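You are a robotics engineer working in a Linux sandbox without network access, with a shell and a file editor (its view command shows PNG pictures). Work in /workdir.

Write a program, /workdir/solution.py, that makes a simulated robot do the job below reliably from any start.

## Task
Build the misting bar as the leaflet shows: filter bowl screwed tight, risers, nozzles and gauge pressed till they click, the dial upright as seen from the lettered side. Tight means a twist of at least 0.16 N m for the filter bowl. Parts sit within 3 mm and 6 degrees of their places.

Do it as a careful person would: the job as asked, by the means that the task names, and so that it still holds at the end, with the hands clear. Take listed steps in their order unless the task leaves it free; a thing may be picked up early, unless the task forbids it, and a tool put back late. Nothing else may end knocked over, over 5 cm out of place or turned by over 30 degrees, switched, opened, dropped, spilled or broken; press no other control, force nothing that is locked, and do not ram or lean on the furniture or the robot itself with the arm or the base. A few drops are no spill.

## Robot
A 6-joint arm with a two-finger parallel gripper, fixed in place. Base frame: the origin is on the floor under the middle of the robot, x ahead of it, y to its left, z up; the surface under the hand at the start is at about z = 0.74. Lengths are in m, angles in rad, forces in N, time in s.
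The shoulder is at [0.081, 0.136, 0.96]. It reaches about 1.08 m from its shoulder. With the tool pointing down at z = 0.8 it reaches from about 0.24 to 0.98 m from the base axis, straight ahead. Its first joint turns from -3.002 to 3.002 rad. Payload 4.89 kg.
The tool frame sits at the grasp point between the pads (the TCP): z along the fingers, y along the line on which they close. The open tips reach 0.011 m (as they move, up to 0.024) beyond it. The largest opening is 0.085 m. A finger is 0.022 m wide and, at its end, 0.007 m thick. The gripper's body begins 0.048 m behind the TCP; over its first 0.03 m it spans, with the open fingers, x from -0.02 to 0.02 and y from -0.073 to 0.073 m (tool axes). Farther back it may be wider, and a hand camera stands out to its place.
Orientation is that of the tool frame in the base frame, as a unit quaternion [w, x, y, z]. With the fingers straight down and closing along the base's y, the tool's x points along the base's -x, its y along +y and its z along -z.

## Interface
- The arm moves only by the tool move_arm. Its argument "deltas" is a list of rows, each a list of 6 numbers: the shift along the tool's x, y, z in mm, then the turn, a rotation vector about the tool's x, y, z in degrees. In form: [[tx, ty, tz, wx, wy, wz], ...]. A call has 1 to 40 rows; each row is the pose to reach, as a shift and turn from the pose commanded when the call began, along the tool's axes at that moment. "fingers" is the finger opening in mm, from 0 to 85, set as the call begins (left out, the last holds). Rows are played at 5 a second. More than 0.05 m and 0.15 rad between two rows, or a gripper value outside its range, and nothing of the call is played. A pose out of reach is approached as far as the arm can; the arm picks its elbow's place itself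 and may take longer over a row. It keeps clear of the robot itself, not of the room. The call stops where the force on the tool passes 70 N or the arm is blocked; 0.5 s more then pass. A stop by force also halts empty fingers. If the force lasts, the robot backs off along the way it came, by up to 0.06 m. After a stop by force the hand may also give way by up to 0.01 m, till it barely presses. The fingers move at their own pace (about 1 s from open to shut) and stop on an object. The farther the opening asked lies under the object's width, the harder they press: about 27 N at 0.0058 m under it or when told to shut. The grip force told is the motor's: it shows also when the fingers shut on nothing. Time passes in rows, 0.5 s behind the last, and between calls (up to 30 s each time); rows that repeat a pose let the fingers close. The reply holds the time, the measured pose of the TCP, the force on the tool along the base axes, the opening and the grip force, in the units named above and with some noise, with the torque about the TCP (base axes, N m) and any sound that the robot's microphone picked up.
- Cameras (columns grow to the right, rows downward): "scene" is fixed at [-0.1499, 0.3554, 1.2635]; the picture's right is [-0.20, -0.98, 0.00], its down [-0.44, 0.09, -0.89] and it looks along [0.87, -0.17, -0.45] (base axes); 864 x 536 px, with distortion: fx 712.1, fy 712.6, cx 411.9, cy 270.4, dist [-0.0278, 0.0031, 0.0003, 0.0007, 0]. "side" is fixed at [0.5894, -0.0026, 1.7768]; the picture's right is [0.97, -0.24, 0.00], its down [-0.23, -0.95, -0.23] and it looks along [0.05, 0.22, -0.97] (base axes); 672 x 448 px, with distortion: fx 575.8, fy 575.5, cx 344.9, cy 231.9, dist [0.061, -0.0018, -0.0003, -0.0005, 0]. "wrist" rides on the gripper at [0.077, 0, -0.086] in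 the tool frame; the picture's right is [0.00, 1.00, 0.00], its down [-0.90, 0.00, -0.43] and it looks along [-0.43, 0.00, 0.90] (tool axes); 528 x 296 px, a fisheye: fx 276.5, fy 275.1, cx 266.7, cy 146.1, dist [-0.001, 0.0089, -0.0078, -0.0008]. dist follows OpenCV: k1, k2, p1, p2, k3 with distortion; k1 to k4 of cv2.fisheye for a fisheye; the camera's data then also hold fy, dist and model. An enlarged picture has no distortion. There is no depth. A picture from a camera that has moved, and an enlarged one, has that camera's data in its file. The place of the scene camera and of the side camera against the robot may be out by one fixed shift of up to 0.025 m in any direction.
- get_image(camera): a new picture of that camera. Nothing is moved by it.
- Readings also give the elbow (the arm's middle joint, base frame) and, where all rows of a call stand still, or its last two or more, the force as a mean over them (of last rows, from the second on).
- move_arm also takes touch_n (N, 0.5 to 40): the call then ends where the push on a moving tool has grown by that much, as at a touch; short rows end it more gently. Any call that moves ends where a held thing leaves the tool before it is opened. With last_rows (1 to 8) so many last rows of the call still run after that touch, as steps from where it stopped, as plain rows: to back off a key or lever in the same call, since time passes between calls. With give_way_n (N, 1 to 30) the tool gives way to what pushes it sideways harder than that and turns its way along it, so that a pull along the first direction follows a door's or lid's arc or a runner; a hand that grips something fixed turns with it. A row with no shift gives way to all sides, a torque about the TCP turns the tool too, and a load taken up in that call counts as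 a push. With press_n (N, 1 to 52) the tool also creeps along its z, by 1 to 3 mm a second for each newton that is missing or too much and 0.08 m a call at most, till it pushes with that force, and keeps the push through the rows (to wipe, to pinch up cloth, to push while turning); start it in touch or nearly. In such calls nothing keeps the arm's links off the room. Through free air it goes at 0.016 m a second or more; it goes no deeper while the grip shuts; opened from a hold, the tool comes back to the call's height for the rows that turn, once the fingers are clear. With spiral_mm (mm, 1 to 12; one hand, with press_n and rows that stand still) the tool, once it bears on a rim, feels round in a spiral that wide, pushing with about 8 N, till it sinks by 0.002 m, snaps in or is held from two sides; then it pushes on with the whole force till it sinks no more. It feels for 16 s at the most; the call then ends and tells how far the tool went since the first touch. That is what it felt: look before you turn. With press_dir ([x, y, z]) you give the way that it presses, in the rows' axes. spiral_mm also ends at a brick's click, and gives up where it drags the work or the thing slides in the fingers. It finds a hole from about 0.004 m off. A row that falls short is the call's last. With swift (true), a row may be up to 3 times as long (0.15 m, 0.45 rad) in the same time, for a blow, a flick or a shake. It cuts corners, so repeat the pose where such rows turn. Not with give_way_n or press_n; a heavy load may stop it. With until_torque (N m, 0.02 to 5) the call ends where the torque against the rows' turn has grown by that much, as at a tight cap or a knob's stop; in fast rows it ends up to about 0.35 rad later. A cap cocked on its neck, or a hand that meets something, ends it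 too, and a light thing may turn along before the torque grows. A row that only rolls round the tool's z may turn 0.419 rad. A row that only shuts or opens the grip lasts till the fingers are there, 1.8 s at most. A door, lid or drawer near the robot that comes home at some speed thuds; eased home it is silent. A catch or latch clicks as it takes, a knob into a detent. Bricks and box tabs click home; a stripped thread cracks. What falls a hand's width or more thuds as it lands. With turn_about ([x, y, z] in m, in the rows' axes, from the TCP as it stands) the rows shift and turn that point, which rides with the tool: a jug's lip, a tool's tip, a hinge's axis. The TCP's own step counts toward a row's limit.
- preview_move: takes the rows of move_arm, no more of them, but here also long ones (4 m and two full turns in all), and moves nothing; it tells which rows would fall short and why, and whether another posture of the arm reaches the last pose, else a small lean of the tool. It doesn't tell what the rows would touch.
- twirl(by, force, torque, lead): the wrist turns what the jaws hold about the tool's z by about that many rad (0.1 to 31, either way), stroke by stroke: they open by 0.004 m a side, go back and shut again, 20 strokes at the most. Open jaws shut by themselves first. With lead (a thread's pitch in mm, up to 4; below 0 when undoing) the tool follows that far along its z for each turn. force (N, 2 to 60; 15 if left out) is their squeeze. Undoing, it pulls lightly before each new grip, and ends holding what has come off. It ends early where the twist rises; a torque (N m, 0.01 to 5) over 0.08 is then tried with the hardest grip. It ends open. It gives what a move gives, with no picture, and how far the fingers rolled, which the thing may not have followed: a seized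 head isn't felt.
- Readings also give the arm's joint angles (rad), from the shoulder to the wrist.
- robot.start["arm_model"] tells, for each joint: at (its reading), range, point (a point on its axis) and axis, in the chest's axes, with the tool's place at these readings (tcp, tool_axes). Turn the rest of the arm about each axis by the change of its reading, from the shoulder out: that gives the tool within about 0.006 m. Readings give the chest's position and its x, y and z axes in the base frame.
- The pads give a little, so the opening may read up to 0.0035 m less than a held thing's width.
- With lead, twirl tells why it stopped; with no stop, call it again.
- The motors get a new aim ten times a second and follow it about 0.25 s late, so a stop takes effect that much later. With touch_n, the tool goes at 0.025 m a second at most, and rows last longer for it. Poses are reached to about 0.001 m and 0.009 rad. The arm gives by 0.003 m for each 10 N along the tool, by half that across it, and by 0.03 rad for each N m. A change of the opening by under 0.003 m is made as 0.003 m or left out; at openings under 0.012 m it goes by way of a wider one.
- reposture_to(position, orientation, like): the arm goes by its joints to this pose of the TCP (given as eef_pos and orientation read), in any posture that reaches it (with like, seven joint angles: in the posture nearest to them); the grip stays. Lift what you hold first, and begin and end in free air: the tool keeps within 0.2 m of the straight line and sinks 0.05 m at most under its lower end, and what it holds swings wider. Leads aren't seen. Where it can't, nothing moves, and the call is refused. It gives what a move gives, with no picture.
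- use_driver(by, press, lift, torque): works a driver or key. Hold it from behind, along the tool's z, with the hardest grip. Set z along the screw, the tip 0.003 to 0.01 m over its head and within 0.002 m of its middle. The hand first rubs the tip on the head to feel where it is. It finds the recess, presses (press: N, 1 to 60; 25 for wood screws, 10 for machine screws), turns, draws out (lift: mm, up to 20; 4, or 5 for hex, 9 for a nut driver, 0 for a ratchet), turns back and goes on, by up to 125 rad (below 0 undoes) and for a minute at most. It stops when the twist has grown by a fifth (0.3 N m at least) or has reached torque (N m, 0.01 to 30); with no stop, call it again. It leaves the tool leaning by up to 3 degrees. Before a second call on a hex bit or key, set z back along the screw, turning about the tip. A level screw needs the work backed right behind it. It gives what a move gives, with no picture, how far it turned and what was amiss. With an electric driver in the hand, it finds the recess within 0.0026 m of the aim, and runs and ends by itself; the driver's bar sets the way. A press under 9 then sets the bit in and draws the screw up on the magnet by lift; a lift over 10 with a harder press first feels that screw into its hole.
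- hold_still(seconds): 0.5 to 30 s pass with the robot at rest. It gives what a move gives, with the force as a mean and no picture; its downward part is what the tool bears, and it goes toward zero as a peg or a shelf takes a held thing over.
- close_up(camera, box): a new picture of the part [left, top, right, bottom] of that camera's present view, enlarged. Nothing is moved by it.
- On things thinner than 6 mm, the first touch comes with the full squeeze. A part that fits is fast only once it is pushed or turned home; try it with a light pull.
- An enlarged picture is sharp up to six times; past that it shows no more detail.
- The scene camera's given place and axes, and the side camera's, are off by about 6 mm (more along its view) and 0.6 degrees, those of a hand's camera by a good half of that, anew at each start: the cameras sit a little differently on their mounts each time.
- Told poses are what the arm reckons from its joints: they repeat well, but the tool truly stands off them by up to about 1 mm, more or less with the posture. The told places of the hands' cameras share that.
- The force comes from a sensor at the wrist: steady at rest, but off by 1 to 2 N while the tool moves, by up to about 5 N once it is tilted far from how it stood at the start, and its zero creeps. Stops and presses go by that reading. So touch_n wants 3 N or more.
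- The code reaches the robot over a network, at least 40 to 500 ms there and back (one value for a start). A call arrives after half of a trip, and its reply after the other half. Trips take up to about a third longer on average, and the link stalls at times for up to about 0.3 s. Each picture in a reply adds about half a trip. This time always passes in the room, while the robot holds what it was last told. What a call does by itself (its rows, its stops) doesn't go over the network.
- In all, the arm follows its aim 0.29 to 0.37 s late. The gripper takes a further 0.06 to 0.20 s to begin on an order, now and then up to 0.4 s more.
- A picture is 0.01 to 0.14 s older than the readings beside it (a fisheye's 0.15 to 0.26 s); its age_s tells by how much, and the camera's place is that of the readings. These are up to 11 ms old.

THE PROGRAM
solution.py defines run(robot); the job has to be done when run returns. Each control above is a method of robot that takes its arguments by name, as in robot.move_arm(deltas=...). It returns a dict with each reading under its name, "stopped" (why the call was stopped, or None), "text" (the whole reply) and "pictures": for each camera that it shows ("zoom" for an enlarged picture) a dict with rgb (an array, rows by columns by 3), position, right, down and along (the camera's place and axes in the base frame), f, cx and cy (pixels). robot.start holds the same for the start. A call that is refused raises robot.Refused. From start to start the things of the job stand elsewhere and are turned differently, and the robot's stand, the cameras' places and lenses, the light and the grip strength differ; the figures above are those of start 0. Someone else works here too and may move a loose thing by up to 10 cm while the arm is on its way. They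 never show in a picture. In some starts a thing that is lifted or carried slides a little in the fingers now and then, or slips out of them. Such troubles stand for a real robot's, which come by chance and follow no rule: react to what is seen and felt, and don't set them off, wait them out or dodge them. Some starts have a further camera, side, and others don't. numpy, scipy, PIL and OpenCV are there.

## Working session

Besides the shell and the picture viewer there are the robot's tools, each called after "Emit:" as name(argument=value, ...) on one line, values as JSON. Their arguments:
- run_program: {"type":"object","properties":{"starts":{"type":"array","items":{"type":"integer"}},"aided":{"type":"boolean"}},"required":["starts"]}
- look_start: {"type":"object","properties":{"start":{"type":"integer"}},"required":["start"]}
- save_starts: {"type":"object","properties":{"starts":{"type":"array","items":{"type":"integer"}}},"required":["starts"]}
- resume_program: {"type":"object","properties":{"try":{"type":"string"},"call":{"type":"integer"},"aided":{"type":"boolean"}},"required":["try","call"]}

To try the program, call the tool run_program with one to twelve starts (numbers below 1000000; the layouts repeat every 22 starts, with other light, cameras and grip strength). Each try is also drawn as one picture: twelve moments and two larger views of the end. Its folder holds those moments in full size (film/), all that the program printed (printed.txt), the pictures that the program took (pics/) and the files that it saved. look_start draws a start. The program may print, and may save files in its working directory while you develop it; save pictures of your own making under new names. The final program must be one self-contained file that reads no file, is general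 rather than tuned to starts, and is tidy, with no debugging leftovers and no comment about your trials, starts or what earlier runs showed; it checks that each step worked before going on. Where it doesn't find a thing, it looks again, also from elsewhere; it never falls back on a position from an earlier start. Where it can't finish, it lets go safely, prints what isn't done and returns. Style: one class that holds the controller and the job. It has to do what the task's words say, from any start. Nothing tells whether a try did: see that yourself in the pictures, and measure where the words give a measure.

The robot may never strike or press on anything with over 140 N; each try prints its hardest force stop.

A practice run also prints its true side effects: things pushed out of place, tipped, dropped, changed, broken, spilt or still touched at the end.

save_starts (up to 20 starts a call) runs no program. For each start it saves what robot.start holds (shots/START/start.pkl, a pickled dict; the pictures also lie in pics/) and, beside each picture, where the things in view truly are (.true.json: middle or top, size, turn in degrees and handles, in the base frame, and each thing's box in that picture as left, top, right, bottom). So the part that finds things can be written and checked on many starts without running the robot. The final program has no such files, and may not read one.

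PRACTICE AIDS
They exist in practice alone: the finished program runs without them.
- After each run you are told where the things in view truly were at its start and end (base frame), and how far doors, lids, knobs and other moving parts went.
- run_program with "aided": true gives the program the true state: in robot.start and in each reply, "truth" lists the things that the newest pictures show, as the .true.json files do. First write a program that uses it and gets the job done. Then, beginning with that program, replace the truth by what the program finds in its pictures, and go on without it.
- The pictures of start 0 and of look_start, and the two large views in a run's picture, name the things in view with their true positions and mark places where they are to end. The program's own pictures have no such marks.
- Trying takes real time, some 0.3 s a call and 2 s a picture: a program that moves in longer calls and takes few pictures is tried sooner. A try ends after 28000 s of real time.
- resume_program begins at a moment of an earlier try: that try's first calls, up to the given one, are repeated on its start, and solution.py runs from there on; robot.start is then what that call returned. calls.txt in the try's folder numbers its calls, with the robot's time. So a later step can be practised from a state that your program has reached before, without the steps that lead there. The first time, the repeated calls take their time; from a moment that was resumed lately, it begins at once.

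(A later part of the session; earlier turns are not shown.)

```bash
cd /workdir && sed -n 1,420p core.py
```

```text
"""Builds the misting bar of the leaflet with one arm and its hand camera."""
from contextlib import contextmanager
from itertools import product
from types import SimpleNamespace as Record

import cv2
import numpy as np
from scipy import ndimage, stats
from scipy.spatial.transform import Rotation

MM = 0.001
UP = np.array([0.0, 0.0, 1.0])
TABLE_Z = 0.74

# The arm and the hand.
SHOULDER = np.array([0.06, 0.0, 0.96])
UPPER_ARM, FOREARM, WRIST_1, WRIST_2, HAND = 0.425, 0.392, 0.134, 0.100, 0.2421
JOINT_LOW = np.array([-1.85, -0.3, 0.30, -1.0, 0.42, -2.9])
JOINT_HIGH = np.array([2.0, 1.70, 2.50, 4.0, 2.50, 2.9])
LENS = np.array([0.077, 0.0, -0.086])
LENS_AXES = np.array([[0.0, 1.0, 0.0], [-0.9026, 0.0, -0.4304], [-0.4304, 0.0, 0.9026]])
OPEN = 0.085

# Colour classes of pixels, as bits.
WOOD, LIGHT, GREY, DARK, DIM, RED, GREEN, BLUE, YELLOW, ORANGE, FADED = (1 << bit for bit in range(11))
NEUTRAL = LIGHT | GREY | DARK
COLOURS = {"blue": BLUE, "red": RED, "green": GREEN, "yellow": YELLOW}
KIT = ([f"{colour} {kind}" for kind in ("riser", "nozzle") for colour in COLOURS]
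       + ["cartridge", "gauge", "bowl"] + 4 * ["strainer"])


def shape(profile, keys=(), grips=(0,), entry=0.0, clicks=False):
    """A solid of revolution, in mm.

    profile: rows of height, radius and the colours of the band that ends there.
    keys: colours by which it is spotted, each with the height of that patch's middle.
    grips: the heights at which it may be held, the best first. entry: how far it slides onto its seat.
    """
    h, r, paint = np.array(profile, float).T
    stack = np.array([h[:-1], h[1:], np.maximum(r[:-1], r[1:])])[:, np.diff(h) > 0] * MM
    starts = np.flatnonzero(np.diff(stack[2], prepend=0))
    bands = np.array([stack[0, starts], np.r_[stack[0, starts[1:]], stack[1, -1]], stack[2, starts]])
    return Record(h=h * MM, r=r * MM, paint=paint.astype(int), length=h.max() * MM, radius=r.max() * MM, bands=bands,
                  keys=keys, grips=np.array(grips) * MM, girth=2 * np.interp(grips[0], h, r) * MM, entry=entry * MM,
                  clicks=clicks)


def riser(length, colour):
    return shape([(0, 0, 0), (0, 2.7, colour), (2, 4, colour), (14, 4, colour), (14, 7, colour), (length, 7, colour),
                  (length, 4.5, colour), (length, 0, 0)], [(colour, length / 2 + 7)],
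                 [length - 14, length / 2 + 7, 26], 14, True)


def nozzle(colour):
    return shape([(0, 0, 0), (0, 9.3, colour | DARK), (0, 10.8, colour), (22.8, 10.8, colour), (27.6, 4, colour),
                  (27.6, 3.3, 0), (30.2, 3.3, YELLOW | DIM), (30.2, 0, YELLOW | DIM)], [(colour, 12)], [12], 20, True)


SHAPES = {
    "cartridge": shape([(0, 0, 0), (0, 7, NEUTRAL), (0, 12, NEUTRAL), (6, 12, ORANGE), (20, 12, GREY | DIM),
                        (26, 12, ORANGE), (40, 12, GREY | DIM), (46, 12, ORANGE), (46, 7, NEUTRAL), (46, 0, NEUTRAL)],
                       [(ORANGE, 23), (NEUTRAL, 46)], [34], 14),
    "bowl": shape([(0, 0, 0), (0, 22.3, NEUTRAL), (17, 22.3, DARK), (17, 20.5, DARK), (61, 20.5, LIGHT | GREY),
                   (66, 16, LIGHT | GREY), (66, 0, LIGHT | GREY)], [(NEUTRAL, 32), (DARK, 9)], [46], 56),
    "gauge": shape([(0, 0, 0), (0, 3, YELLOW | DIM), (1.5, 4, 0), (22, 4, YELLOW | DIM), (22, 20, DARK),
                    (41, 20, DARK), (42, 18.2, 0), (42, 0, LIGHT)], [(NEUTRAL, 31), (LIGHT, 42)], [32], 14, True),
    "strainer": shape([(0, 0, 0), (0, 2.4, NEUTRAL | DIM), (1, 3.2, 0), (15, 3.2, NEUTRAL | DIM | FADED),
                       (15, 6, LIGHT | GREY | FADED), (24, 6, LIGHT | GREY | FADED), (24, 0, LIGHT)], [(LIGHT, 21)], [19.5], 15),
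    "blue riser": riser(99, BLUE), "red riser": riser(69, RED),
    "green riser": riser(114, GREEN), "yellow riser": riser(84, YELLOW),
    **{name + " nozzle": nozzle(colour) for name, colour in COLOURS.items()},
    "port": shape([(0, 0, 0), (0, 9.2, 0), (16, 9.2, YELLOW), (16, 0, YELLOW)]),
    "spigot": shape([(0, 0, 0), (0, 16.8, 0), (9, 16.8, DARK), (9, 4.9, DARK), (21, 4.9, DARK), (24, 3, DARK),
                     (24, 0, DARK)]),
}

# The manifold in its own frame: x runs to the spigot, the lettered side faces -y.
PORTS = np.array([-152.5, -97.5, -42.5, 12.5, 70.5]) * MM
SPIGOT, BAR_TOP = 134.5 * MM, 36 * MM
BODY = np.array([[(-182.5, -45, 0), (167.5, 45, 8)], [(-176.5, -21, 0), (161.5, 21, 36)],
                 [(160, -6, 17), (182.5, 6, 29)]]) * MM
RACKS, RACK_TOP, STEM = [(252, 40), (180, 40)], 23 * MM, 14 * MM

# The map of the bench, in the frame that the manifold had when it was first measured.
MAP_CORNER, MAP_SIZE, CELL = np.array([-0.66, -0.45]), np.array([1.2, 0.9]), 3 * MM
MAP_X, MAP_Y = (corner + CELL * np.arange(round(side / CELL)) for corner, side in zip(MAP_CORNER, MAP_SIZE))
CLUTTER_TOP, LEAFLET_SLOPE = 0.3, 1.9

# Views of the survey: the spot looked at, the lean of the line of sight, and the roll of the wrist.
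SURVEY = [((0.0, 0.0), (0.0, -0.5), 0.0), ((0.22, 0.05), (0.1, 0.1), 1.5), ((0.22, -0.05), (-0.6, 0.1), 1.5),
          ((0.2, 0.0), (-0.1, -0.7), 0.0), ((0.0, -0.1), (0.0, 0.4), -1.5), ((0.0, 0.05), (-0.1, 0.0), -1.5),
          ((-0.1, -0.05), (0.6, -0.1), 0.0), ((-0.3, 0.0), (0.1, -0.7), 1.5), ((-0.3, 0.1), (0.0, 0.0), 1.5),
          ((-0.3, -0.1), (0.0, 0.4), 0.0), ((-0.25, -0.05), (-0.6, 0.0), 0.0)]

# The leaflet's steps, each with its parts, their places along the manifold and their heights over it.
RISERS = sorted((SHAPES[f"{colour} riser"].length + 2 * MM, colour, x) for colour, x in zip(COLOURS, PORTS))
STEPS = [[("cartridge", SPIGOT, 10 * MM)], [("bowl", SPIGOT, 0.0)], [("gauge", PORTS[4], 2 * MM)],
         [(f"{colour} riser", x, 2 * MM) for _, colour, x in RISERS],
         [("strainer", x, top - 15 * MM) for top, _, x in RISERS],
         [(f"{colour} nozzle", x, top - 11 * MM) for top, colour, x in RISERS]]
NEEDLE = np.radians(225)
THREAD_DEPTH, THREAD_ANGLE, TIGHT = 6 * MM, 6 * np.pi, 0.2
HOVER, LIFT = 0.06, 0.035
AZIMUTHS = np.radians(np.arange(0, 360, 15))


def unit(v):
    return v / np.linalg.norm(v, axis=-1, keepdims=True)


def dot(a, b):
    return np.sum(a * b, axis=-1)


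def turn(rotation_vector):
    return Rotation.from_rotvec(rotation_vector).as_matrix()


def heading(angle):
    return np.stack([np.cos(angle), np.sin(angle), np.zeros_like(angle)], -1)


def across(axis):
    """Two unit vectors at right angles to the axis and to each other."""
    first = unit(np.cross(axis, UP if abs(axis[2]) < 0.9 else [1.0, 0.0, 0.0]))
    return first, np.cross(axis, first)


def piece(name, foot, axis=UP):
    """A part in a pose: its foot is the end that goes down when it is fitted."""
    return Record(name=name, shape=SHAPES[name], foot=foot, axis=axis, seated=False, score=0.0)


def middle(part):
    return part.foot + part.axis * part.shape.length / 2


def underside(part):
    """The height of the part's lowest point."""
    low, high, radius = part.shape.bands
    return part.foot[2] + np.min(np.minimum(low * part.axis[2], high * part.axis[2]) - radius * np.hypot(*part.axis[:2]))


def nearest(part, point):
    """The point of the part's axis that lies nearest to the given one."""
    return part.foot + part.axis * ((point - part.foot) @ part.axis)


def outside(excess):
    """Signed distance to a box, from how far each coordinate lies beyond its faces."""
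    return np.linalg.norm(np.maximum(excess, 0), axis=-1) + np.minimum(excess.max(axis=-1), 0)


class Assembler:
    def __init__(self, robot):
        self.robot = robot
        self.lens = robot.start["pictures"]["wrist"]
        self.mount = np.zeros(6)
        self.origin, self.axes = TABLE_Z * UP, np.eye(3)
        self.bar, self.disturbed, self.screwed = Record(origin=self.origin, axes=self.axes), False, 0.0
        self.steps = [[piece(name, self.bench(x, 0, BAR_TOP + z)) for name, x, z in step] for step in STEPS]
        self.table_end, self.table_front = 0.25, -0.2
        self.clutter, self.distances = None, None
        self.held, self.grip, self.clicked = None, None, False
        self.wood, self.tare = None, np.zeros(6)
        self.last_seen, self.empty_spots, self.stops, self.dead_ends = None, [], [], []
        self.body, self.fittings, self.racks, self.parts = [], [], [], []
        self.note(robot.start)
        self.aim = self.p, self.R

    # ---- kinematics ----

    @staticmethod
    def links(q):
        """Joint positions and the tool pose for rows of joint angles."""
        out, left = heading(q[:, 0]), heading(q[:, 0] + np.pi / 2)

        def lean(angle):
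            return np.sin(angle)[:, None] * out + np.cos(angle)[:, None] * UP

        pitch = q[:, 1] + q[:, 2] - q[:, 3]
        elbow = SHOULDER + UPPER_ARM * lean(q[:, 1])
        wrist0 = elbow + FOREARM * lean(q[:, 1] + q[:, 2])
        wrist1 = wrist0 + WRIST_1 * left
        ahead = lean(pitch + np.pi / 2)
        wrist2 = wrist1 + WRIST_2 * ahead
        z = np.cos(q[:, 4:5]) * left + np.sin(q[:, 4:5]) * lean(pitch + np.pi)
        x = -np.cos(q[:, 5:]) * ahead - np.sin(q[:, 5:]) * np.cross(z, ahead)
        return Record(left=left, ahead=ahead, elbow=elbow, wrist0=wrist0, wrist1=wrist1, wrist2=wrist2,
                      p=wrist2 + HAND * z, R=np.stack([x, np.cross(z, x), z], -1))

    @staticmethod
    def joints(p, R):
        """Joint angles for rows of tool poses; NaN where the arm cannot reach."""
        x, z = R[:, :, 0], R[:, :, 2]
        wrist = p - HAND * z - SHOULDER
        with np.errstate(invalid="ignore"):
            pan = np.arctan2(wrist[:, 1], wrist[:, 0]) - np.arcsin(WRIST_1 / np.hypot(wrist[:, 0], wrist[:, 1]))
            pan = (pan + np.pi) % (2 * np.pi) - np.pi
            out, left = heading(pan), heading(pan + np.pi / 2)
            pitch = np.arctan2(-dot(z, out), -z[:, 2])
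            ahead = np.cos(pitch)[:, None] * out - np.sin(pitch)[:, None] * UP
            wrist = wrist - WRIST_2 * ahead
            far, high = dot(wrist, out), wrist[:, 2]
            bend = np.arccos((far ** 2 + high ** 2 - UPPER_ARM ** 2 - FOREARM ** 2) / (2 * UPPER_ARM * FOREARM))
            lift = np.arctan2(far, high) - np.arctan2(FOREARM * np.sin(bend), UPPER_ARM + FOREARM * np.cos(bend))
            roll = np.arctan2(-dot(x, np.cross(z, ahead)), -dot(x, ahead))
            return np.stack([pan, lift, bend, lift + bend - pitch, np.arccos(dot(z, left)), roll], -1)

    @staticmethod
    def tip(width):
        """How far the fingertips reach beyond the TCP at this opening."""
        return 0.024 - 0.057 * (1 - np.cos(np.arcsin(width / 0.114 - 0.103)))

    # ---- collisions ----

    def hand_spheres(self, width):
        """The hand as rows of x, y, z and radius in the tool frame."""
        finger = [(x, y, 0, 0) for x in (-11, 0, 11) for y in (0, 7.5)] + [(x, 0, -6, 0) for x in (-11, 11)]
        finger += [(x, 4, z, 4) for x in (-7, 0, 7) for z in (-4, -12, -20, -29)]
        finger += [(x, y, z, r) for x in (-6, 6) for y, z, r in ((9, -11, 5), (9, -20, 6), (9, -30, 6), (11, -42, 9),
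                                                                 (21, -52, 10))]
        finger = np.array(finger) * MM + [0, width / 2, self.tip(width), 0]
        knuckle = np.array([0, 0.054, -0.078, 0.018])
        side = np.vstack([finger, knuckle, (knuckle + finger[-1] * [0, 1, 1, 1.6]) / 2])
        body = np.array([(0, 0, -75, 30), (0, 0, -105, 43), (0, 0, -135, 43), (83, 0, -99, 26), (55, 0, -115, 18),
                         (-50, 0, -110, 27)]) * MM
        return np.vstack([side, side * [1, -1, 1, 1], body])

    def solids(self, points, skip=(), reach=0.002):
        """Distance from points to the manifold, the racks and the parts, up to the given reach."""
        flat = points.reshape(-1, 3)
        x, y, z = columns = np.ascontiguousarray(flat.T)
        gap = np.full(len(flat), reach)
        things = self.body + self.racks + [part for part in self.fittings + self.parts
                                           if not any(part is other for other in skip)]
        if not len(flat) or not things:
            return gap.reshape(points.shape[:-1])
        centres, halves = np.array([(thing.middle, np.abs(thing.axes) @ thing.half) if hasattr(thing, "half") else (
            middle(thing), np.abs(thing.axis) * thing.shape.length / 2 + thing.shape.radius)
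            for thing in things]).transpose(1, 0, 2)
        lows, highs = centres - halves - reach, centres + halves + reach
        for k in np.flatnonzero(np.all((lows < columns.max(axis=1)) & (highs > columns.min(axis=1)), axis=1)):
            thing, low, high = things[k], lows[k], highs[k]
            close = np.flatnonzero((z < high[2]) & (x > low[0]) & (x < high[0]) & (y > low[1]) & (y < high[1]))
            if len(close):
                gap[close] = np.minimum(gap[close], self.gap_to(thing, flat[close]))
        return gap.reshape(points.shape[:-1])

    @staticmethod
    def gap_to(thing, points):
        """Distance from points to a box, or to a part, which is taken as a stack of cylinders."""
        if hasattr(thing, "half"):
            return outside(np.abs((points - thing.middle) @ thing.axes) - thing.half)
        offset = points - thing.foot
        height = offset @ thing.axis
        aside = np.sqrt(np.maximum(dot(offset, offset) - height ** 2, 0))
        gap = np.inf
        for low, high, radius in thing.shape.bands.T:
            beyond, beside = np.maximum(low - height, height - high), aside - radius
            gap = np.minimum(gap, np.where((beyond > 0) & (beside > 0), np.hypot(beyond, beside),
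                                           np.maximum(beyond, beside)))
        return gap

    def room(self, points):
        """Distance from points to the wall at the table's end and to the other things that stand on the table."""
        local = (points - self.origin) @ self.axes
        gap = self.table_end - local[..., 0]
        if self.distances is None:
            return np.minimum(gap, local[..., 2] - CLUTTER_TOP + 0.02)
        index = (local - np.r_[MAP_CORNER, 0])[..., ::-1] / (2 * CELL)
        cell = np.clip(np.rint(index), 0, np.array(self.distances.shape) - 1).astype(int)
        beyond = np.linalg.norm(index - cell, axis=-1) * 2 * CELL
        mapped = self.distances[cell[..., 0], cell[..., 1], cell[..., 2]]
        return np.minimum(gap, np.where(beyond > 2 * CELL, np.hypot(mapped, beyond), mapped))

    def clearance(self, q, width, skip=(), reach=0.03, laden=False):
        """Least gap between the robot, with what it holds if laden, and its surroundings, for rows of joint angles.

        The table's height is known so well that a gap to it counts for more than it measures.
        """
        gap = np.full(len(q), -1.0)
        valid = np.all(np.isfinite(q), axis=1)
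        arm = self.links(q[valid])
        hand = self.hand_spheres(width)
        if laden:
            skin = self.samples(piece(self.held.name, self.grip.foot, self.grip.axis), LENS)[::3, :3]
            hand = np.vstack([hand, np.column_stack([skin, np.full(len(skin), MM)])])
        centres = [arm.elbow, arm.elbow + 0.14 * arm.left, (arm.elbow + arm.wrist0) / 2,
                   arm.wrist0 - 0.02 * arm.left, arm.wrist0 + 0.06 * arm.left, arm.wrist1 - 0.015 * arm.ahead,
                   arm.wrist2 - 0.015 * arm.R[:, :, 2], arm.wrist2 + 0.06 * arm.R[:, :, 2]]
        radii = np.r_[hand[:, 3], 0.085, 0.085, 0.06, 0.07, 0.06, 0.07, 0.07, 0.05]
        points = np.concatenate([arm.p[:, None] + hand[:, :3] @ arm.R.transpose(0, 2, 1), np.stack(centres, 1)], 1)
        gaps = np.minimum(self.room(points) - radii - 0.004, 2.5 * (points[..., 2] - TABLE_Z - radii))
        for group in (radii <= 0.01, radii > 0.01):
            near = self.solids(points[:, group], skip, reach + radii[group].max()) - radii[group]
            gaps[:, group] = np.minimum(gaps[:, group], near)
        gap[valid] = np.minimum(gaps.min(axis=1), reach)
        return gap

    def postures(self, p, R):
        """Like joints, but also NaN outside the joint ranges that keep the arm off its own body."""
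        q = self.joints(p, R)
        q[~np.all((q > JOINT_LOW) & (q < JOINT_HIGH), axis=1) | (q[:, 1] < self.least_lift(q[:, 0]))] = np.nan
        return q

    @staticmethod
    def least_lift(pan):
        """How far back the upper arm may lean, at this angle of the first joint, without meeting the body."""
        return 0.4 * pan - 0.7

    # ---- moving ----

    def call(self, control, **arguments):
        try:
            return getattr(self.robot, control)(**arguments)
        except self.robot.Refused as refusal:
            raise RuntimeError(f"the robot refused: {refusal}") from refusal

    def note(self, reply):
        self.p = np.array(reply["eef_pos"], float)
        self.R = Rotation.from_quat(np.roll(reply["orientation"], -1)).as_matrix()
        self.q = np.delete(reply["joint angles"], 2)
        self.width = float(np.clip(reply["gripper_width"], 0, OPEN))
        self.load = np.r_[reply["force"], reply["torque"]] - self.tare
        self.clicked |= "snap" in str(reply.get("heard")) or "click" in str(reply.get("heard"))
        if self.held:
            self.held.foot, self.held.axis = self.p + self.R @ self.grip.foot, self.R @ self.grip.axis
        return reply

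    def play(self, p, R, **options):
        """Sends rows of tool poses to the arm; True if they were played to their end.

        Rows count from the pose last commanded, which is estimated from what was asked and what was reached.
        """
        for first in range(0, len(p), 40):
            asked_p, asked_R = p[first:first + 40], R[first:first + 40]
            shifts = (asked_p - self.aim[0]) @ self.aim[1] / MM
            turns = Rotation.from_matrix(self.aim[1].T @ asked_R).as_rotvec(degrees=True)
            reply = self.note(self.call("move_arm", deltas=np.hstack([shifts, turns]).tolist(), **options))
            short = reply["stopped"] or any(key.startswith("out of reach") for key in reply)
            lost = short or "press_n" in options or np.linalg.norm(self.p - asked_p[-1]) > 0.002
            self.aim = self.blend(asked_p[-1], asked_R[-1], self.p, self.R, 1.0 if lost else 0.3)
            if self.held and (self.width < 0.003 or "left the" in str(reply["stopped"])):
                self.forget(self.held)
                raise RuntimeError("it slipped out of the fingers")
            if short:
                return False
        return True

    @staticmethod
    def blend(p0, R0, p1, R1, share):
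        """The poses at this share of the way from one pose to another."""
        return p0 + share * (p1 - p0), turn(share * Rotation.from_matrix(R1 @ R0.T).as_rotvec()) @ R0

    def line(self, p, R, step):
        """Poses along the straight line from the present one, without that."""
        swing = Rotation.from_matrix(R @ self.aim[1].T).magnitude()
        count = int(max(np.linalg.norm(p - self.aim[0]) / step, swing / 0.1)) + 1
        return self.blend(*self.aim, p, R, np.arange(1, count + 1)[:, None] / count)

    def follow(self, path, **options):
        """Plays a finely sampled joint path in as few rows as the arm accepts, and lets the arm settle."""
        arm = self.links(path)
        rows, (p, R), stride = [], self.aim, 0.028 if self.held else 0.044
        for k in range(1, len(path)):
            if np.linalg.norm(arm.p[k] - p) > stride or np.trace(R.T @ arm.R[k]) < 1 + 2 * np.cos(0.135):
                rows.append(k - 1)
                p, R = arm.p[k - 1], arm.R[k - 1]
        rows += [len(path) - 1] * 2
        return self.play(arm.p[rows], arm.R[rows], **options)

    @staticmethod
    def between(stops):
        """A joint path through the given postures."""
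        legs = [np.linspace(a, b, int(np.abs(b - a) @ [1, 1, 1, 0.5, 0.5, 0.5] / 0.012) + 2)
                for a, b in zip(stops, stops[1:])]
        return np.vstack(legs)

    def raised(self, q, rise):
        """Postures that lift the tool from q, drawing it in where the arm would not reach."""
        arm = self.links(q[None])
        share = np.linspace(0, 1, 5)[1:, None]
        for pull in (0.0, 0.4, 1.0, -0.4):
            way = UP + pull * unit((SHOULDER - arm.p[0]) * [1, 1, 0])
            stops = self.postures(arm.p + share * rise * way, np.repeat(arm.R, len(share), 0))
            if np.all(np.isfinite(stops)):
                return list(stops)
        return []

    def routes(self, start, goal):
        """Joint paths between two postures, from the lowest to the highest."""
        levels = self.links(np.array([start, goal])).p[:, 2] - TABLE_Z
        heights = np.array([0, 0.06, 0.09, 0.12, 0.16, 0.2, 0.24] if self.held else [0, 0.12, 0.2])
        rises = np.maximum(heights[:, None] - levels, 0)
        pairs = set(product(*rises.T)) if self.held else set(map(tuple, rises))
        pairs = [(*pair, False) for pair in sorted(pairs, key=lambda pair: np.sum((levels + pair) ** 2))]
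        pairs += [(*np.maximum(height - levels, 0), tuck) for tuck in (False, True) for height in (0.28, 0.38)]
        for up, down, tuck in pairs:
            tucked = [np.array([q[0], max(self.least_lift(q[0]), -0.1), 1.8, 1.9, np.pi / 2, q[5]])
                      for q in (start, goal) if tuck]
            yield self.between([start] + self.raised(start, up) + tucked + self.raised(goal, down)[::-1] + [goal])

    def travel(self, goal, width):
        """Takes the arm to a posture along a path that keeps clear of everything known; True if it got there.

        Where the arm is stopped, it goes a little way back, and later paths avoid that posture.
        """
        def worth(gap):
            return gap - 0.7 * np.maximum(gap - 0.005, 0)

        start = self.joints(self.p[None], self.R[None])[0]
        best, best_path = -np.inf, None
        for path in self.routes(start if np.all(np.isfinite(start)) else self.q, goal):
            gaps = self.clearance(path[::2], max(width, self.width), [self.held], laden=bool(self.held))
            p = self.links(path[::2]).p
            wanted = np.minimum(gaps[0] + 0.2 * np.linalg.norm(p - p[0], axis=1),
                                gaps[-1] + 0.2 * np.linalg.norm(p - p[-1], axis=1))
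            spare = np.min(worth(gaps) - worth(np.minimum(wanted, 0.02 if self.held else 0.03)))
            spare -= 0.006 * sum(np.abs(path - stop).max(axis=1).min() < 0.05 for stop in self.stops)
```

```bash
cd /workdir && sed -n 420,830p core.py
```

```text
            spare -= 0.006 * sum(np.abs(path - stop).max(axis=1).min() < 0.05 for stop in self.stops)
            if spare > best:
                best, best_path = spare, path
            if spare > -0.001:
                break
        if best < -0.012:
            return False
        if self.follow(best_path, **({} if self.held else {"fingers": width / MM})):
            return True
        self.stops.append(self.q)
        self.follow(best_path[np.abs(best_path - self.q).sum(axis=1).argmin()::-1][:25])
        return False

    # ---- pictures ----

    def develop(self, shot, wood=None):
        """Turns a camera's reply into a picture with colour classes, which are taken relative to the table top."""
        logs = np.log(cv2.GaussianBlur(shot["rgb"].astype(np.float32), (0, 0), 0.7) + 12)
        tint, light = logs[..., :2] - logs[..., 1:], logs.mean(axis=2)
        if wood is None:
            bright = tint[light >= np.percentile(light, 35)]
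            warmth = bright.sum(axis=1)
            wood = np.median(bright[warmth >= np.percentile(warmth, [12, 97]).mean()], axis=0)
        u, v = np.moveaxis(tint - wood.astype(np.float32), 2, 0)
        woody = (np.abs(u - 0.02) < 0.08) & (np.abs(v - 0.03) < 0.13)
        light = light - np.percentile(light[woody] if woody.mean() > 0.03 else light, 60)
        pale = (np.abs(u + 0.13) < 0.13) & (np.abs(v + 0.25) < 0.15)
        # Upright faces are darker and warmer than level ones, being lit by the table.
        shaded, greenness = (light < -0.35) & (light > -1.3), v - 1.9 * u
        classes = sum(bit * test.astype(np.uint16) for bit, test in (
            (WOOD, woody & (light > -0.8)), (DIM, (np.abs(u) < 0.17) & (np.abs(v) < 0.25) & (light < -0.3)),
            (LIGHT, pale & (light > -0.15)), (GREY, pale & (light > -0.9) & (light < 0.1)),
            (DARK, (np.abs(u + 0.08) < 0.2) & (np.abs(v + 0.12) < 0.25) & (light < -0.7)),
            (FADED, woody & (u + v < -0.06) & (light < 0)), (RED, (u > 0.2) & (v < 0.5 * u - 0.08)),
            (GREEN, (u < -0.18) & (v > -0.1) | shaded & (u < -0.03) & (v > 0.05) & (greenness > 0.25)),
            (BLUE, (v < -0.38) & (u + v < -0.56) | shaded & (v < -0.2) & (u < 0.1) & (greenness < -0.13)),
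            (YELLOW, (v > 0.28) & (u > -0.18) & (u < 0.4 * v + 0.03)),
            (ORANGE, (u > 0.15) & (v > 0.5 * u - 0.17) & (v < 2.2 * u))))
        left, _, right = np.linalg.svd([shot["right"], shot["down"], shot["along"]])
        return Record(position=np.array(shot["position"]), axes=left @ right, f=shot["f"], wood=wood,
                      centre=np.array([shot["cx"], shot["cy"]]), classes=classes.astype(np.uint16),
                      tones=np.dstack([0.6 * light, u, v]), near=np.full(u.shape, np.inf, np.float32), blurred={})

    def mask_hand(self, picture):
        """Notes how far from the lens the hand is in each pixel that it covers."""
        spheres = self.hand_spheres(self.width)
        spheres = spheres[spheres[:, 2] > -0.07]
        eye, axes = self.camera(picture)
        seen = (self.p + spheres[:, :3] @ self.R.T - eye) @ axes.T
        for k in np.argsort(-seen[:, 2]):
            pixel = seen[k, :2] / seen[k, 2] * picture.f + picture.centre
            size = (spheres[k, 3] + 0.001) * picture.f * np.linalg.norm(seen[k]) / seen[k, 2] ** 2
            cv2.circle(picture.near, tuple(pixel.astype(int).tolist()), int(size), float(seen[k, 2]), -1)

    def camera(self, picture, mount=None):
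        """Where the lens was and how it was turned, corrected for the way it sits on its mount."""
        mount = self.mount if mount is None else mount
        return picture.position + mount[:3] @ picture.axes, turn(mount[3:]) @ picture.axes

    def project(self, picture, points, mount=None):
        eye, axes = self.camera(picture, mount)
        seen = (points - eye) @ axes.T
        depth = np.maximum(seen[..., 2], 0.001)
        return seen[..., :2] / depth[..., None] * picture.f + picture.centre, depth

    def rays(self, picture, pixels):
        eye, axes = self.camera(picture)
        flat = (pixels - picture.centre) / picture.f
        return eye, unit(np.column_stack([flat, np.ones(len(flat))]) @ axes)

    def lookup(self, picture, points, layer):
        """A layer's values where the points appear, and whether they are in view and not behind the hand."""
        pixels, depth = self.project(picture, points)
        size = np.array(layer.shape[1::-1]) - 1
        column, row = np.moveaxis(np.clip(np.rint(pixels), 0, size).astype(int), -1, 0)
        inside = np.all((pixels >= 0) & (pixels <= size), axis=-1)
        return layer[row, column], inside & (depth < picture.near[row, column] + 0.002)

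    @staticmethod
    def blobs(picture, paint):
        """Middles and areas, in pixels, of the patches of the given colours."""
        mask = ((picture.classes & paint > 0) & np.isinf(picture.near)).astype(np.uint8)
        if paint == ORANGE:
            mask = cv2.morphologyEx(mask, cv2.MORPH_CLOSE, np.ones((int(picture.f / 25),) * 2))
        _, _, sizes, middles = cv2.connectedComponentsWithStats(cv2.morphologyEx(mask, cv2.MORPH_OPEN, np.ones((3, 3))))
        return middles[1:], sizes[1:, cv2.CC_STAT_AREA]

    # ---- fitting shapes to pictures ----

    @staticmethod
    def depth_in(part, points):
        """How far points lie inside the part, across its axis; negative outside."""
        offset = points - part.foot
        height = offset @ part.axis
        wall = np.interp(height, part.shape.h + np.arange(len(part.shape.h)) * 1e-9, part.shape.r, -1, -1)
        return wall - np.linalg.norm(offset - height[..., None] * part.axis, axis=-1)

    @staticmethod
    def samples(part, eye):
        """Rows of a point, a contour direction and a colour: the part's rims, its outlines from the eye, its skin."""
        h, r, paint = part.shape.h, part.shape.r, part.shape.paint
        rise = (eye - part.foot) @ part.axis
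        toward = eye - part.foot - rise * part.axis
        far = np.linalg.norm(toward) + 1e-9
        toward, aside = toward / far, np.cross(part.axis, toward / far)
        rows = []

        def add(height, radius, angle, sweep=0.0, climb=0.0, flare=0.0, colour=0):
            height, radius, angle = (v.reshape(-1, 1) for v in np.broadcast_arrays(height, radius, angle))
            out = np.cos(angle) * toward + np.sin(angle) * aside
            run = sweep * (np.cos(angle) * aside - np.sin(angle) * toward) + climb * part.axis + flare * out
            rows.append(np.hstack([part.foot + height * part.axis + radius * out, run, colour + 0 * angle]))

        for k in range(len(h) - 1):
            band, flare = h[k + 1] - h[k], r[k + 1] - r[k]
            if r[k] > 0:
                add(h[k], r[k], np.linspace(0, 2 * np.pi, int(np.clip(r[k] / MM * 4, 12, 48)), endpoint=False), 1.0)
            cosine = (r[k] + flare / max(band, 1e-9) * (rise - h[k])) / far
            if band > 2.5 * MM and abs(cosine) < 1:
                share = np.linspace(0, 1, int(min(band / MM / 1.5, 24)) + 2)[1:-1, None]
                add(h[k] + share * band, r[k] + share * flare, np.arccos(cosine) * np.array([-1, 1]), 0, band, flare)
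            if paint[k + 1] and np.hypot(band, flare) > 2.5 * MM:
                share = np.linspace(0, 1, int(np.hypot(band, flare) / MM / 8) + 3)[1:-1, None]
                spread = np.linspace(-1, 1, 5) * (0.8 if band > abs(flare) else 2.5)
                add(h[k] + share * band, r[k] + share * flare, spread, colour=paint[k + 1])
        return np.vstack(rows)

    def sketch(self, parts, picture):
        """What the picture should show of the parts: contour points with their normals, and coloured skin points."""
        eye, visible = self.camera(picture)[0], []
        for part in parts:
            rows = self.samples(part, eye)
            rows = rows[self.lookup(picture, rows[:, :3], picture.near)[1]]
            sight = rows[:, None, :3] + unit(eye - rows[:, None, :3]) * np.geomspace(0.5 * MM, 0.1, 20)[:, None]
            seen = np.all(self.depth_in(part, sight) < 0.1 * MM, axis=1)
            seen[seen] = np.all(self.solids(sight[seen, 5:], parts) > -0.7 * MM, axis=1)
            seen &= rows[:, 2] > TABLE_Z - 2.5 * MM
            visible.append(rows[seen])
        rows = np.vstack(visible)
        rim, skin = rows[rows[:, 6] == 0], rows[rows[:, 6] > 0]
        if len(rim) < 12:
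            return None
        pixels, depth = self.project(picture, rim[:, :3])
        along = unit(self.project(picture, rim[:, :3] + MM * unit(rim[:, 3:6]))[0] - pixels + 1e-9)
        return Record(points=rim[:, :3], pixels=pixels, along=along, normal=along[:, ::-1] * [1, -1],
                      scale=np.mean(depth) / picture.f, skin=self.project(picture, skin[:, :3])[0],
                      paint=skin[:, 6].astype(np.uint16))

    @staticmethod
    def read(layer, pixels, how=cv2.INTER_LINEAR):
        return cv2.remap(layer, pixels.astype(np.float32), None, how, borderMode=cv2.BORDER_REPLICATE)

    def align(self, picture, sketch, slack):
        """The shift, in pixels and within the slack, at which the sketch suits the picture best, and how well."""
        step = max(int(round(0.8 * MM / sketch.scale)), 1)
        if step not in picture.blurred:
            picture.blurred[step] = cv2.GaussianBlur(picture.tones, (0, 0), 0.5 * step)
        count = int(slack / sketch.scale / step)
        shifts = step * np.mgrid[-count:count + 1, -count:count + 1].reshape(2, -1).T
        spots, stride = sketch.pixels[::2, None] + shifts, step * sketch.normal[::2, None]
        contrast = self.read(picture.blurred[step], spots + stride) - self.read(picture.blurred[step], spots - stride)
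        edges = np.tanh(np.linalg.norm(contrast, axis=2) / 0.15).mean(axis=0)
        colours = 0.5
        if len(sketch.skin):
            classes = self.read(picture.classes, sketch.skin[:, None] + shifts, cv2.INTER_NEAREST)
            colours = np.mean(classes & sketch.paint[:, None] > 0, axis=0)
        score = edges * (0.2 + 0.8 * colours)
        return shifts[np.argmax(score)], score.max()

    def edges(self, picture, sketch, shift, reach):
        """For each contour point, the pixel of the nearest strong edge and that edge's weight."""
        window = max(reach / sketch.scale, 1.5)
        steps = np.arange(-int(2 * window) - 6, int(2 * window) + 7) / 2
        spots = (sketch.pixels + shift)[:, None] + steps[:, None] * sketch.normal[:, None]
        strip = sum(self.read(picture.tones, spots + aside * sketch.along[:, None]) for aside in (-1.5, 0, 1.5)) / 3
        slope = np.linalg.norm(ndimage.gaussian_filter1d(strip, 1.6, axis=1, order=1), axis=2)
        before, here, after, steps = slope[:, :-2], slope[:, 1:-1], slope[:, 2:], steps[1:-1]
        peaks = (here >= np.maximum(before, after)) & (np.abs(steps) <= window)
        merit = peaks * np.sqrt(here) * np.exp(-0.5 * (steps / window) ** 2)
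        best = np.arange(len(merit)), np.argmax(merit, axis=1)
        fine = (after[best] - before[best]) / np.maximum(4 * here[best] - 2 * before[best] - 2 * after[best], 1e-6)
        offset = steps[best[1]] + np.clip(fine, -0.5, 0.5) / 2
        weight = np.clip(here[best] * max(0.4 * MM / sketch.scale, 1) / 0.012 - 0.3, 0, 1) * peaks[best]
        return sketch.pixels + shift + offset[:, None] * sketch.normal, weight

    def fit(self, parts, pictures, spread, slack, frame=np.eye(3), mount_spread=(), pivot=None):
        """Moves the parts as one until their contours lie on the pictures' edges; returns how well they then suit.

        spread holds the expected error of three shifts and three turns along the frame's axes. With mount_spread, the
        camera's mount is adjusted too.
        """
        pivot = np.mean([middle(part) for part in parts], axis=0) if pivot is None else pivot
        scale = np.r_[spread, mount_spread]
        total = np.zeros(len(scale))

        def moved(points, change):
            return pivot + frame @ change[:3] + (points - pivot) @ turn(frame @ change[3:6]).T

        for free, reach in ((slack, 2 * MM), (slack / 3, 1.5 * MM), (0, 1.2 * MM), (0, 0.8 * MM), (0, 0.6 * MM)):
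            misses, slopes, weights = [], [], []
            for picture in pictures:
                sketch = self.sketch(parts, picture)
                if sketch is None:
                    continue
                found, weight = self.edges(picture, sketch, self.align(picture, sketch, free)[0] if free else 0, reach)
                noise = np.hypot(0.15 * MM / sketch.scale, 0.3)
                trials = np.array([dot(self.project(picture, moved(sketch.points, change), self.mount + np.resize(
                    change[6:], 6))[0] - found, sketch.normal) / noise
                    for change in np.vstack([0 * scale, 1e-5 * np.eye(len(scale))])])
                misses.append(trials[0])
                slopes.append((trials[1:] - trials[0]).T / 1e-5 * scale)
                weights.append(weight * min(25 / len(weight), 1))
            if not misses:
                return 0.0
            miss, slope, weight = map(np.concatenate, (misses, slopes, weights))
            step = np.zeros(len(scale))
            for limit in (40, 15, 8, 5, 3.5, 3) if free else (4, 3, 2.5, 2.5):
                trust = weight / (1 + ((miss + slope @ step) / limit) ** 2) ** 2
                step = -np.linalg.solve(slope.T * trust @ slope + np.eye(len(scale)), slope.T @ (trust * miss) + total)
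            total, step = total + step, step * scale
            for part in parts:
                part.foot, part.axis = moved(part.foot, step), turn(frame @ step[3:6]) @ part.axis
            pivot = pivot + frame @ step[:3]
            self.mount = self.mount + np.resize(step[6:], 6)
        return self.suits(parts, pictures, 0)

    def suits(self, parts, pictures, slack):
        """How well the parts, as they are placed, suit the pictures that show them: from 0 to 1."""
        sketches = [(picture, self.sketch(parts, picture)) for picture in pictures]
        scores = [(self.align(picture, sketch, slack)[1], len(sketch.points)) for picture, sketch in sketches if sketch]
        return sum(score * count for score, count in scores) / (sum(count for _, count in scores) + 10)

    def photo(self, target, radius):
        """An enlarged picture from the hand camera that shows a ball about the target."""
        seen = LENS_AXES @ ((target - self.p) @ self.R - LENS)
        aside = np.hypot(seen[0], seen[1]) + 1e-9
        centre = seen[:2] / aside * np.arctan2(aside, seen[2]) * self.lens["f"] + [self.lens["cx"], self.lens["cy"]]
        size = np.array(self.lens["rgb"].shape[1::-1])
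        half = max(np.arctan2(radius, np.linalg.norm(seen)) * self.lens["f"], 40)
        centre = np.clip(centre, 10, size - 10)
        box = np.r_[np.maximum(centre - half, 0), np.minimum(centre + half, size)]
        shot = self.call("close_up", camera="wrist", box=[int(v) for v in box])["pictures"]["zoom"]
        picture = self.develop(shot, self.wood)
        self.mask_hand(picture)
        return picture

    def viewpoint(self, target, distance, direction, roll=None):
        """Moves the camera to look at the target from as near the given direction as it can."""
        grid = np.meshgrid(np.radians([0, 15, 30, 45]), np.radians(np.arange(0, 360, 30)),
                           np.radians(np.arange(0, 360, 30)), [1.0, 1.2])
        tilt, azimuth, yaw, stretch = (g.ravel() for g in grid)
        R = turn(tilt[:, None] * heading(azimuth)) @ turn(yaw[:, None] * UP) @ np.diag([-1.0, 1.0, -1.0])
        sight = R @ unit(np.array([-0.3, 0.0, 1.0]))
        q = self.postures(target - distance * stretch[:, None] * sight - R @ LENS, R)
        cost = np.arccos(np.clip(-sight @ unit(direction), -1, 1)) + (stretch - 1) + 0.03 * np.abs(q - self.q).sum(1)
        if roll is not None:
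            cost += 0.3 * np.abs(q[:, 5] - roll)
        cost[self.clearance(q, OPEN) < 0.016] = np.inf
        return any(np.isfinite(cost[k]) and self.travel(q[k], OPEN) for k in np.argsort(cost)[:3])

    # ---- finding the bench ----

    def bench(self, x, y, z=0.0):
        """A point of the bench's frame in the base frame."""
        return self.origin + np.stack(np.broadcast_arrays(x, y, z), -1) @ self.axes.T

    def spot_manifold(self, picture):
        """Looks for the row of brass ports on its grey plate; returns a score from 0 to 1, the origin and the axes."""
        eye, rays = self.rays(picture, np.argwhere(picture.classes & YELLOW)[:, ::-1])
        rays = rays[rays[:, 2] < -0.1]
        if not len(rays):
            return 0.0, self.origin, self.axes
        brass = eye + rays * (TABLE_Z + BAR_TOP + 0.010 - eye[2]) / rays[:, 2:]
        brass = np.unique(np.round(brass / 0.006), axis=0) * [0.006, 0.006, 0] + TABLE_Z * UP
        brass = brass[::len(brass) // 500 + 1]
        angles = np.radians(np.arange(0, 360, 2))
        origins = brass[:, None, None] - PORTS[:, None, None] * heading(angles)
        origins, angles = origins.reshape(-1, 3), np.resize(angles, origins.size // 3)
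        scores = np.ones(len(origins))
        for paint, floor, marks in (
                (NEUTRAL, 0.1, [(x, y, 0.008) for x in np.linspace(-0.175, 0.16, 4) for y in (-0.038, 0.038)]),
                (WOOD, 0.2, [(x, y, 0.0) for x in np.linspace(-0.175, 0.16, 8) for y in (-0.057, 0.057)]),
                (YELLOW, 0.3, [(x + side, side, 0.046) for x in PORTS for side in (-0.005, 0.005)]),
                (DARK, 0.2, [(SPIGOT + x, y, 0.042) for x in (-0.008, 0.008) for y in (-0.008, 0.008)]),
                (WOOD, 0.4, [(x, y, 0.0) for x in (-0.2, -0.22) for y in (-0.035, 0, 0.035)])):
            x, y, z = np.array(marks).T[:, :, None, None]
            points = origins + x * heading(angles) + y * heading(angles + np.pi / 2) + z * UP
            classes, seen = self.lookup(picture, points, picture.classes)
            scores *= floor + (1 - floor) * np.mean(seen & (classes & paint > 0), axis=0)
            best = np.argsort(-scores)[:len(scores) // 4 + 1]
            origins, angles, scores = origins[best], angles[best], scores[best]
        return scores[0], origins[0], turn(angles[0] * UP)

    def flatten(self, picture, layer, height, cell=CELL):
        """A layer of the picture as a map of the bench, for what lies at the given height."""
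        eye, axes = self.camera(picture)
        lens = np.array([[picture.f, 0, picture.centre[0]], [0, picture.f, picture.centre[1]], [0, 0, 1]])
        plane = np.column_stack([cell * self.axes[:, :2], self.bench(*MAP_CORNER, height) - eye])
        size = [round(side / cell) for side in MAP_SIZE]
        return cv2.warpPerspective(layer, lens @ axes @ plane, size, flags=cv2.INTER_NEAREST | cv2.WARP_INVERSE_MAP)

    def place_manifold(self, origin, axes):
        """Takes this as the manifold's pose and moves along all that belongs on it, and the map until that is drawn."""
        for part in sum(self.steps, [part for part in self.parts if part.seated]):
            part.foot = origin + axes @ ((part.foot - self.bar.origin) @ self.bar.axes)
        self.bar = Record(origin=origin, axes=axes)
        self.body = [Record(middle=origin + axes @ (low + high) / 2, half=(high - low) / 2, axes=axes)
                     for low, high in BODY]
        self.fittings = [piece("port", origin + axes @ [x, 0, BAR_TOP]) for x in PORTS]
        self.fittings.append(piece("spigot", origin + axes @ [SPIGOT, 0, BAR_TOP]))
        if self.distances is None:
            self.origin, self.axes = origin, axes

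    def register(self, pictures, slack, mount_spread=(), lift=MM):
        """Fits the manifold's pose to the pictures; returns how well it then suits them."""
        spread = [slack, slack, lift, 0.0003, 0.0003, 4 * slack]
        score = self.fit(self.fittings, pictures, spread, slack, mount_spread=mount_spread)
        along = self.fittings[-1].foot - self.fittings[0].foot
        axes = turn(np.arctan2(along[1], along[0]) * UP)
        self.place_manifold(self.fittings[2].foot - axes @ [PORTS[2], 0, BAR_TOP], axes)
        return score

    def find_racks(self, pictures):
        """Finds the racks, which lie along the manifold, by their edges and by being redder than the table."""
        sums = 0.0
        for picture in pictures:
            wooden = (picture.classes & WOOD > 0) & np.isinf(picture.near)
            redness = picture.tones[..., 1] - 0.4 * picture.tones[..., 2]
            layers = self.flatten(picture, np.dstack([wooden, redness, picture.tones[..., 0]]), RACK_TOP, MM)
            wooden, redness, light = cv2.split(layers)
            slopes = [np.tanh(np.abs(cv2.Sobel(light, -1, *way, ksize=5)) / 2) for way in ((1, 0), (0, 1))]
            sums = sums + np.dstack([wooden, np.clip(redness / 0.03, 0, 1), *slopes]) * wooden[..., None]
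        redness, ends, sides = cv2.split(sums[..., 1:] / np.maximum(sums[..., :1], 2))
        self.racks = []
        for length, width in RACKS:
            end, side = cv2.blur(ends, (1, width)), cv2.blur(sides, (length, 1))
            score = (cv2.blur(redness, (length, width)) * np.roll(end, length // 2, 1) * np.roll(end, -length // 2, 1)
                     * np.roll(side, width // 2, 0) * np.roll(side, -width // 2, 0))
            row, column = np.unravel_index(score.argmax(), score.shape)
            if score[row, column] > 0.06:
                redness[row - width:row + width, column - length // 2:column + length // 2] = 0
                centre = self.bench(*(MAP_CORNER + MM * np.array([column, row])), RACK_TOP / 2)
                self.racks.append(Record(middle=centre, half=np.r_[length * MM, width * MM, RACK_TOP] / 2,
                                         axes=self.axes))

    # ---- finding the parts ----

    def sightings(self, pictures, paint, form):
        """Points where patches of this colour, about the size of this shape, are seen from several sides."""
        views = []
        for picture in pictures:
            middles, areas = self.blobs(picture, paint)
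            eye, rays = self.rays(picture, middles)
            areas = areas * ((eye[2] - self.origin[2]) / picture.f / rays[:, 2]) ** 2 / form.radius
            keep = (rays[:, 2] < -0.3) & (areas > 0.8 * form.radius) & (areas < 3 * form.length + 5 * form.radius)
            if keep.any():
                views.append((eye, rays[keep]))
        if not views:
            return []
        heights = self.origin[2] + np.arange(2, 170, 2) * MM
        points = np.vstack([eye + rays[:, None] * ((heights - eye[2]) / rays[:, 2:])[..., None] for eye, rays in views])
        votes = 0.0
        for eye, rays in views:
            miss = dot(points - eye, points - eye) - ((points - eye) @ rays.T).max(axis=2) ** 2
            votes = votes + np.exp(-miss / (0.002 + 0.1 * form.length) ** 2)
        points, votes = points[np.arange(len(points)), votes.argmax(axis=1)], votes.max(axis=1)
        share = votes / np.maximum(sum(self.lookup(picture, points, picture.near)[1] for picture in pictures), 2)
        found = []
        for k in np.argsort(-votes):
            if votes[k] > 1.4 and share[k] > 0.25 and all(np.linalg.norm(points[k] - p) > 0.015 for p in found):
                found.append(points[k])
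        return found

    def recognise(self, name, point, height, pictures):
        """The part in the pose that suits the pictures best, with this height of its axis near the point."""
        pictures = [picture for picture in pictures if self.lookup(picture, point, picture.near)[1]]

        def best_of(trials):
            for trial in trials:
                trial.foot[2] += max(self.origin[2] - underside(trial), 0)
            for few, keep in ((pictures[::len(pictures) // 2 + 1], 8), (pictures, 3)):
                trials = sorted(trials, key=lambda trial: -self.suits([trial], few, 0.004))[:keep]
            for trial in trials:
                trial.score = self.fit([trial], pictures, [0.005] * 3 + [0.15] * 3, 0.004)
            return max(trials, key=self.credit)

        level = heading(np.radians(np.arange(0, 360, 20)))
        part = best_of([piece(name, point - height * axis, axis) for axis in np.vstack([UP, -UP, level])]
                       + [piece(name, np.r_[point[:2], self.origin[2] + z]) for z in (0, RACK_TOP - STEM)])
        if abs(part.axis[2]) < 0.95 and middle(part)[2] > self.origin[2] + part.shape.radius + 0.003:
            way = unit(part.axis * [1, 1, 0])
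            leaning = [unit(sign * way + slope * UP) for sign in (1, -1) for slope in (-0.9, -0.5, -0.2, 0.2, 0.5, 0.9)]
            trials = [piece(name, middle(part) - axis * part.shape.length / 2, axis) for axis in leaning]
            part = max(part, best_of(trials), key=self.credit)
        if name == "cartridge" and part.axis[2] < 0:
            part.foot, part.axis = part.foot + part.axis * part.shape.length, -part.axis
        return part

    def credit(self, part):
        """How well a fitted pose suits the pictures; zero if it floats or shares its place with something else."""
        skin = self.samples(part, part.foot + UP)[:, :3]
        clearance = underside(part) - self.origin[2]
        lowest = part.shape.entry + 0.003 if part.axis[2] > 0.9 else 0.002
        core = part.foot + np.linspace(lowest, part.shape.length - 0.002, 8)[:, None] * part.axis
        support = self.solids(skin, [part] + [other for other in self.parts if not other.seated], 0.01).min()
        possible = -0.004 < clearance and min(support, clearance) < 0.006 and self.solids(core, [part]).min() > -0.0005
        return part.score * possible

    def plausible(self, part):
        return self.credit(part) > 0.4
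```

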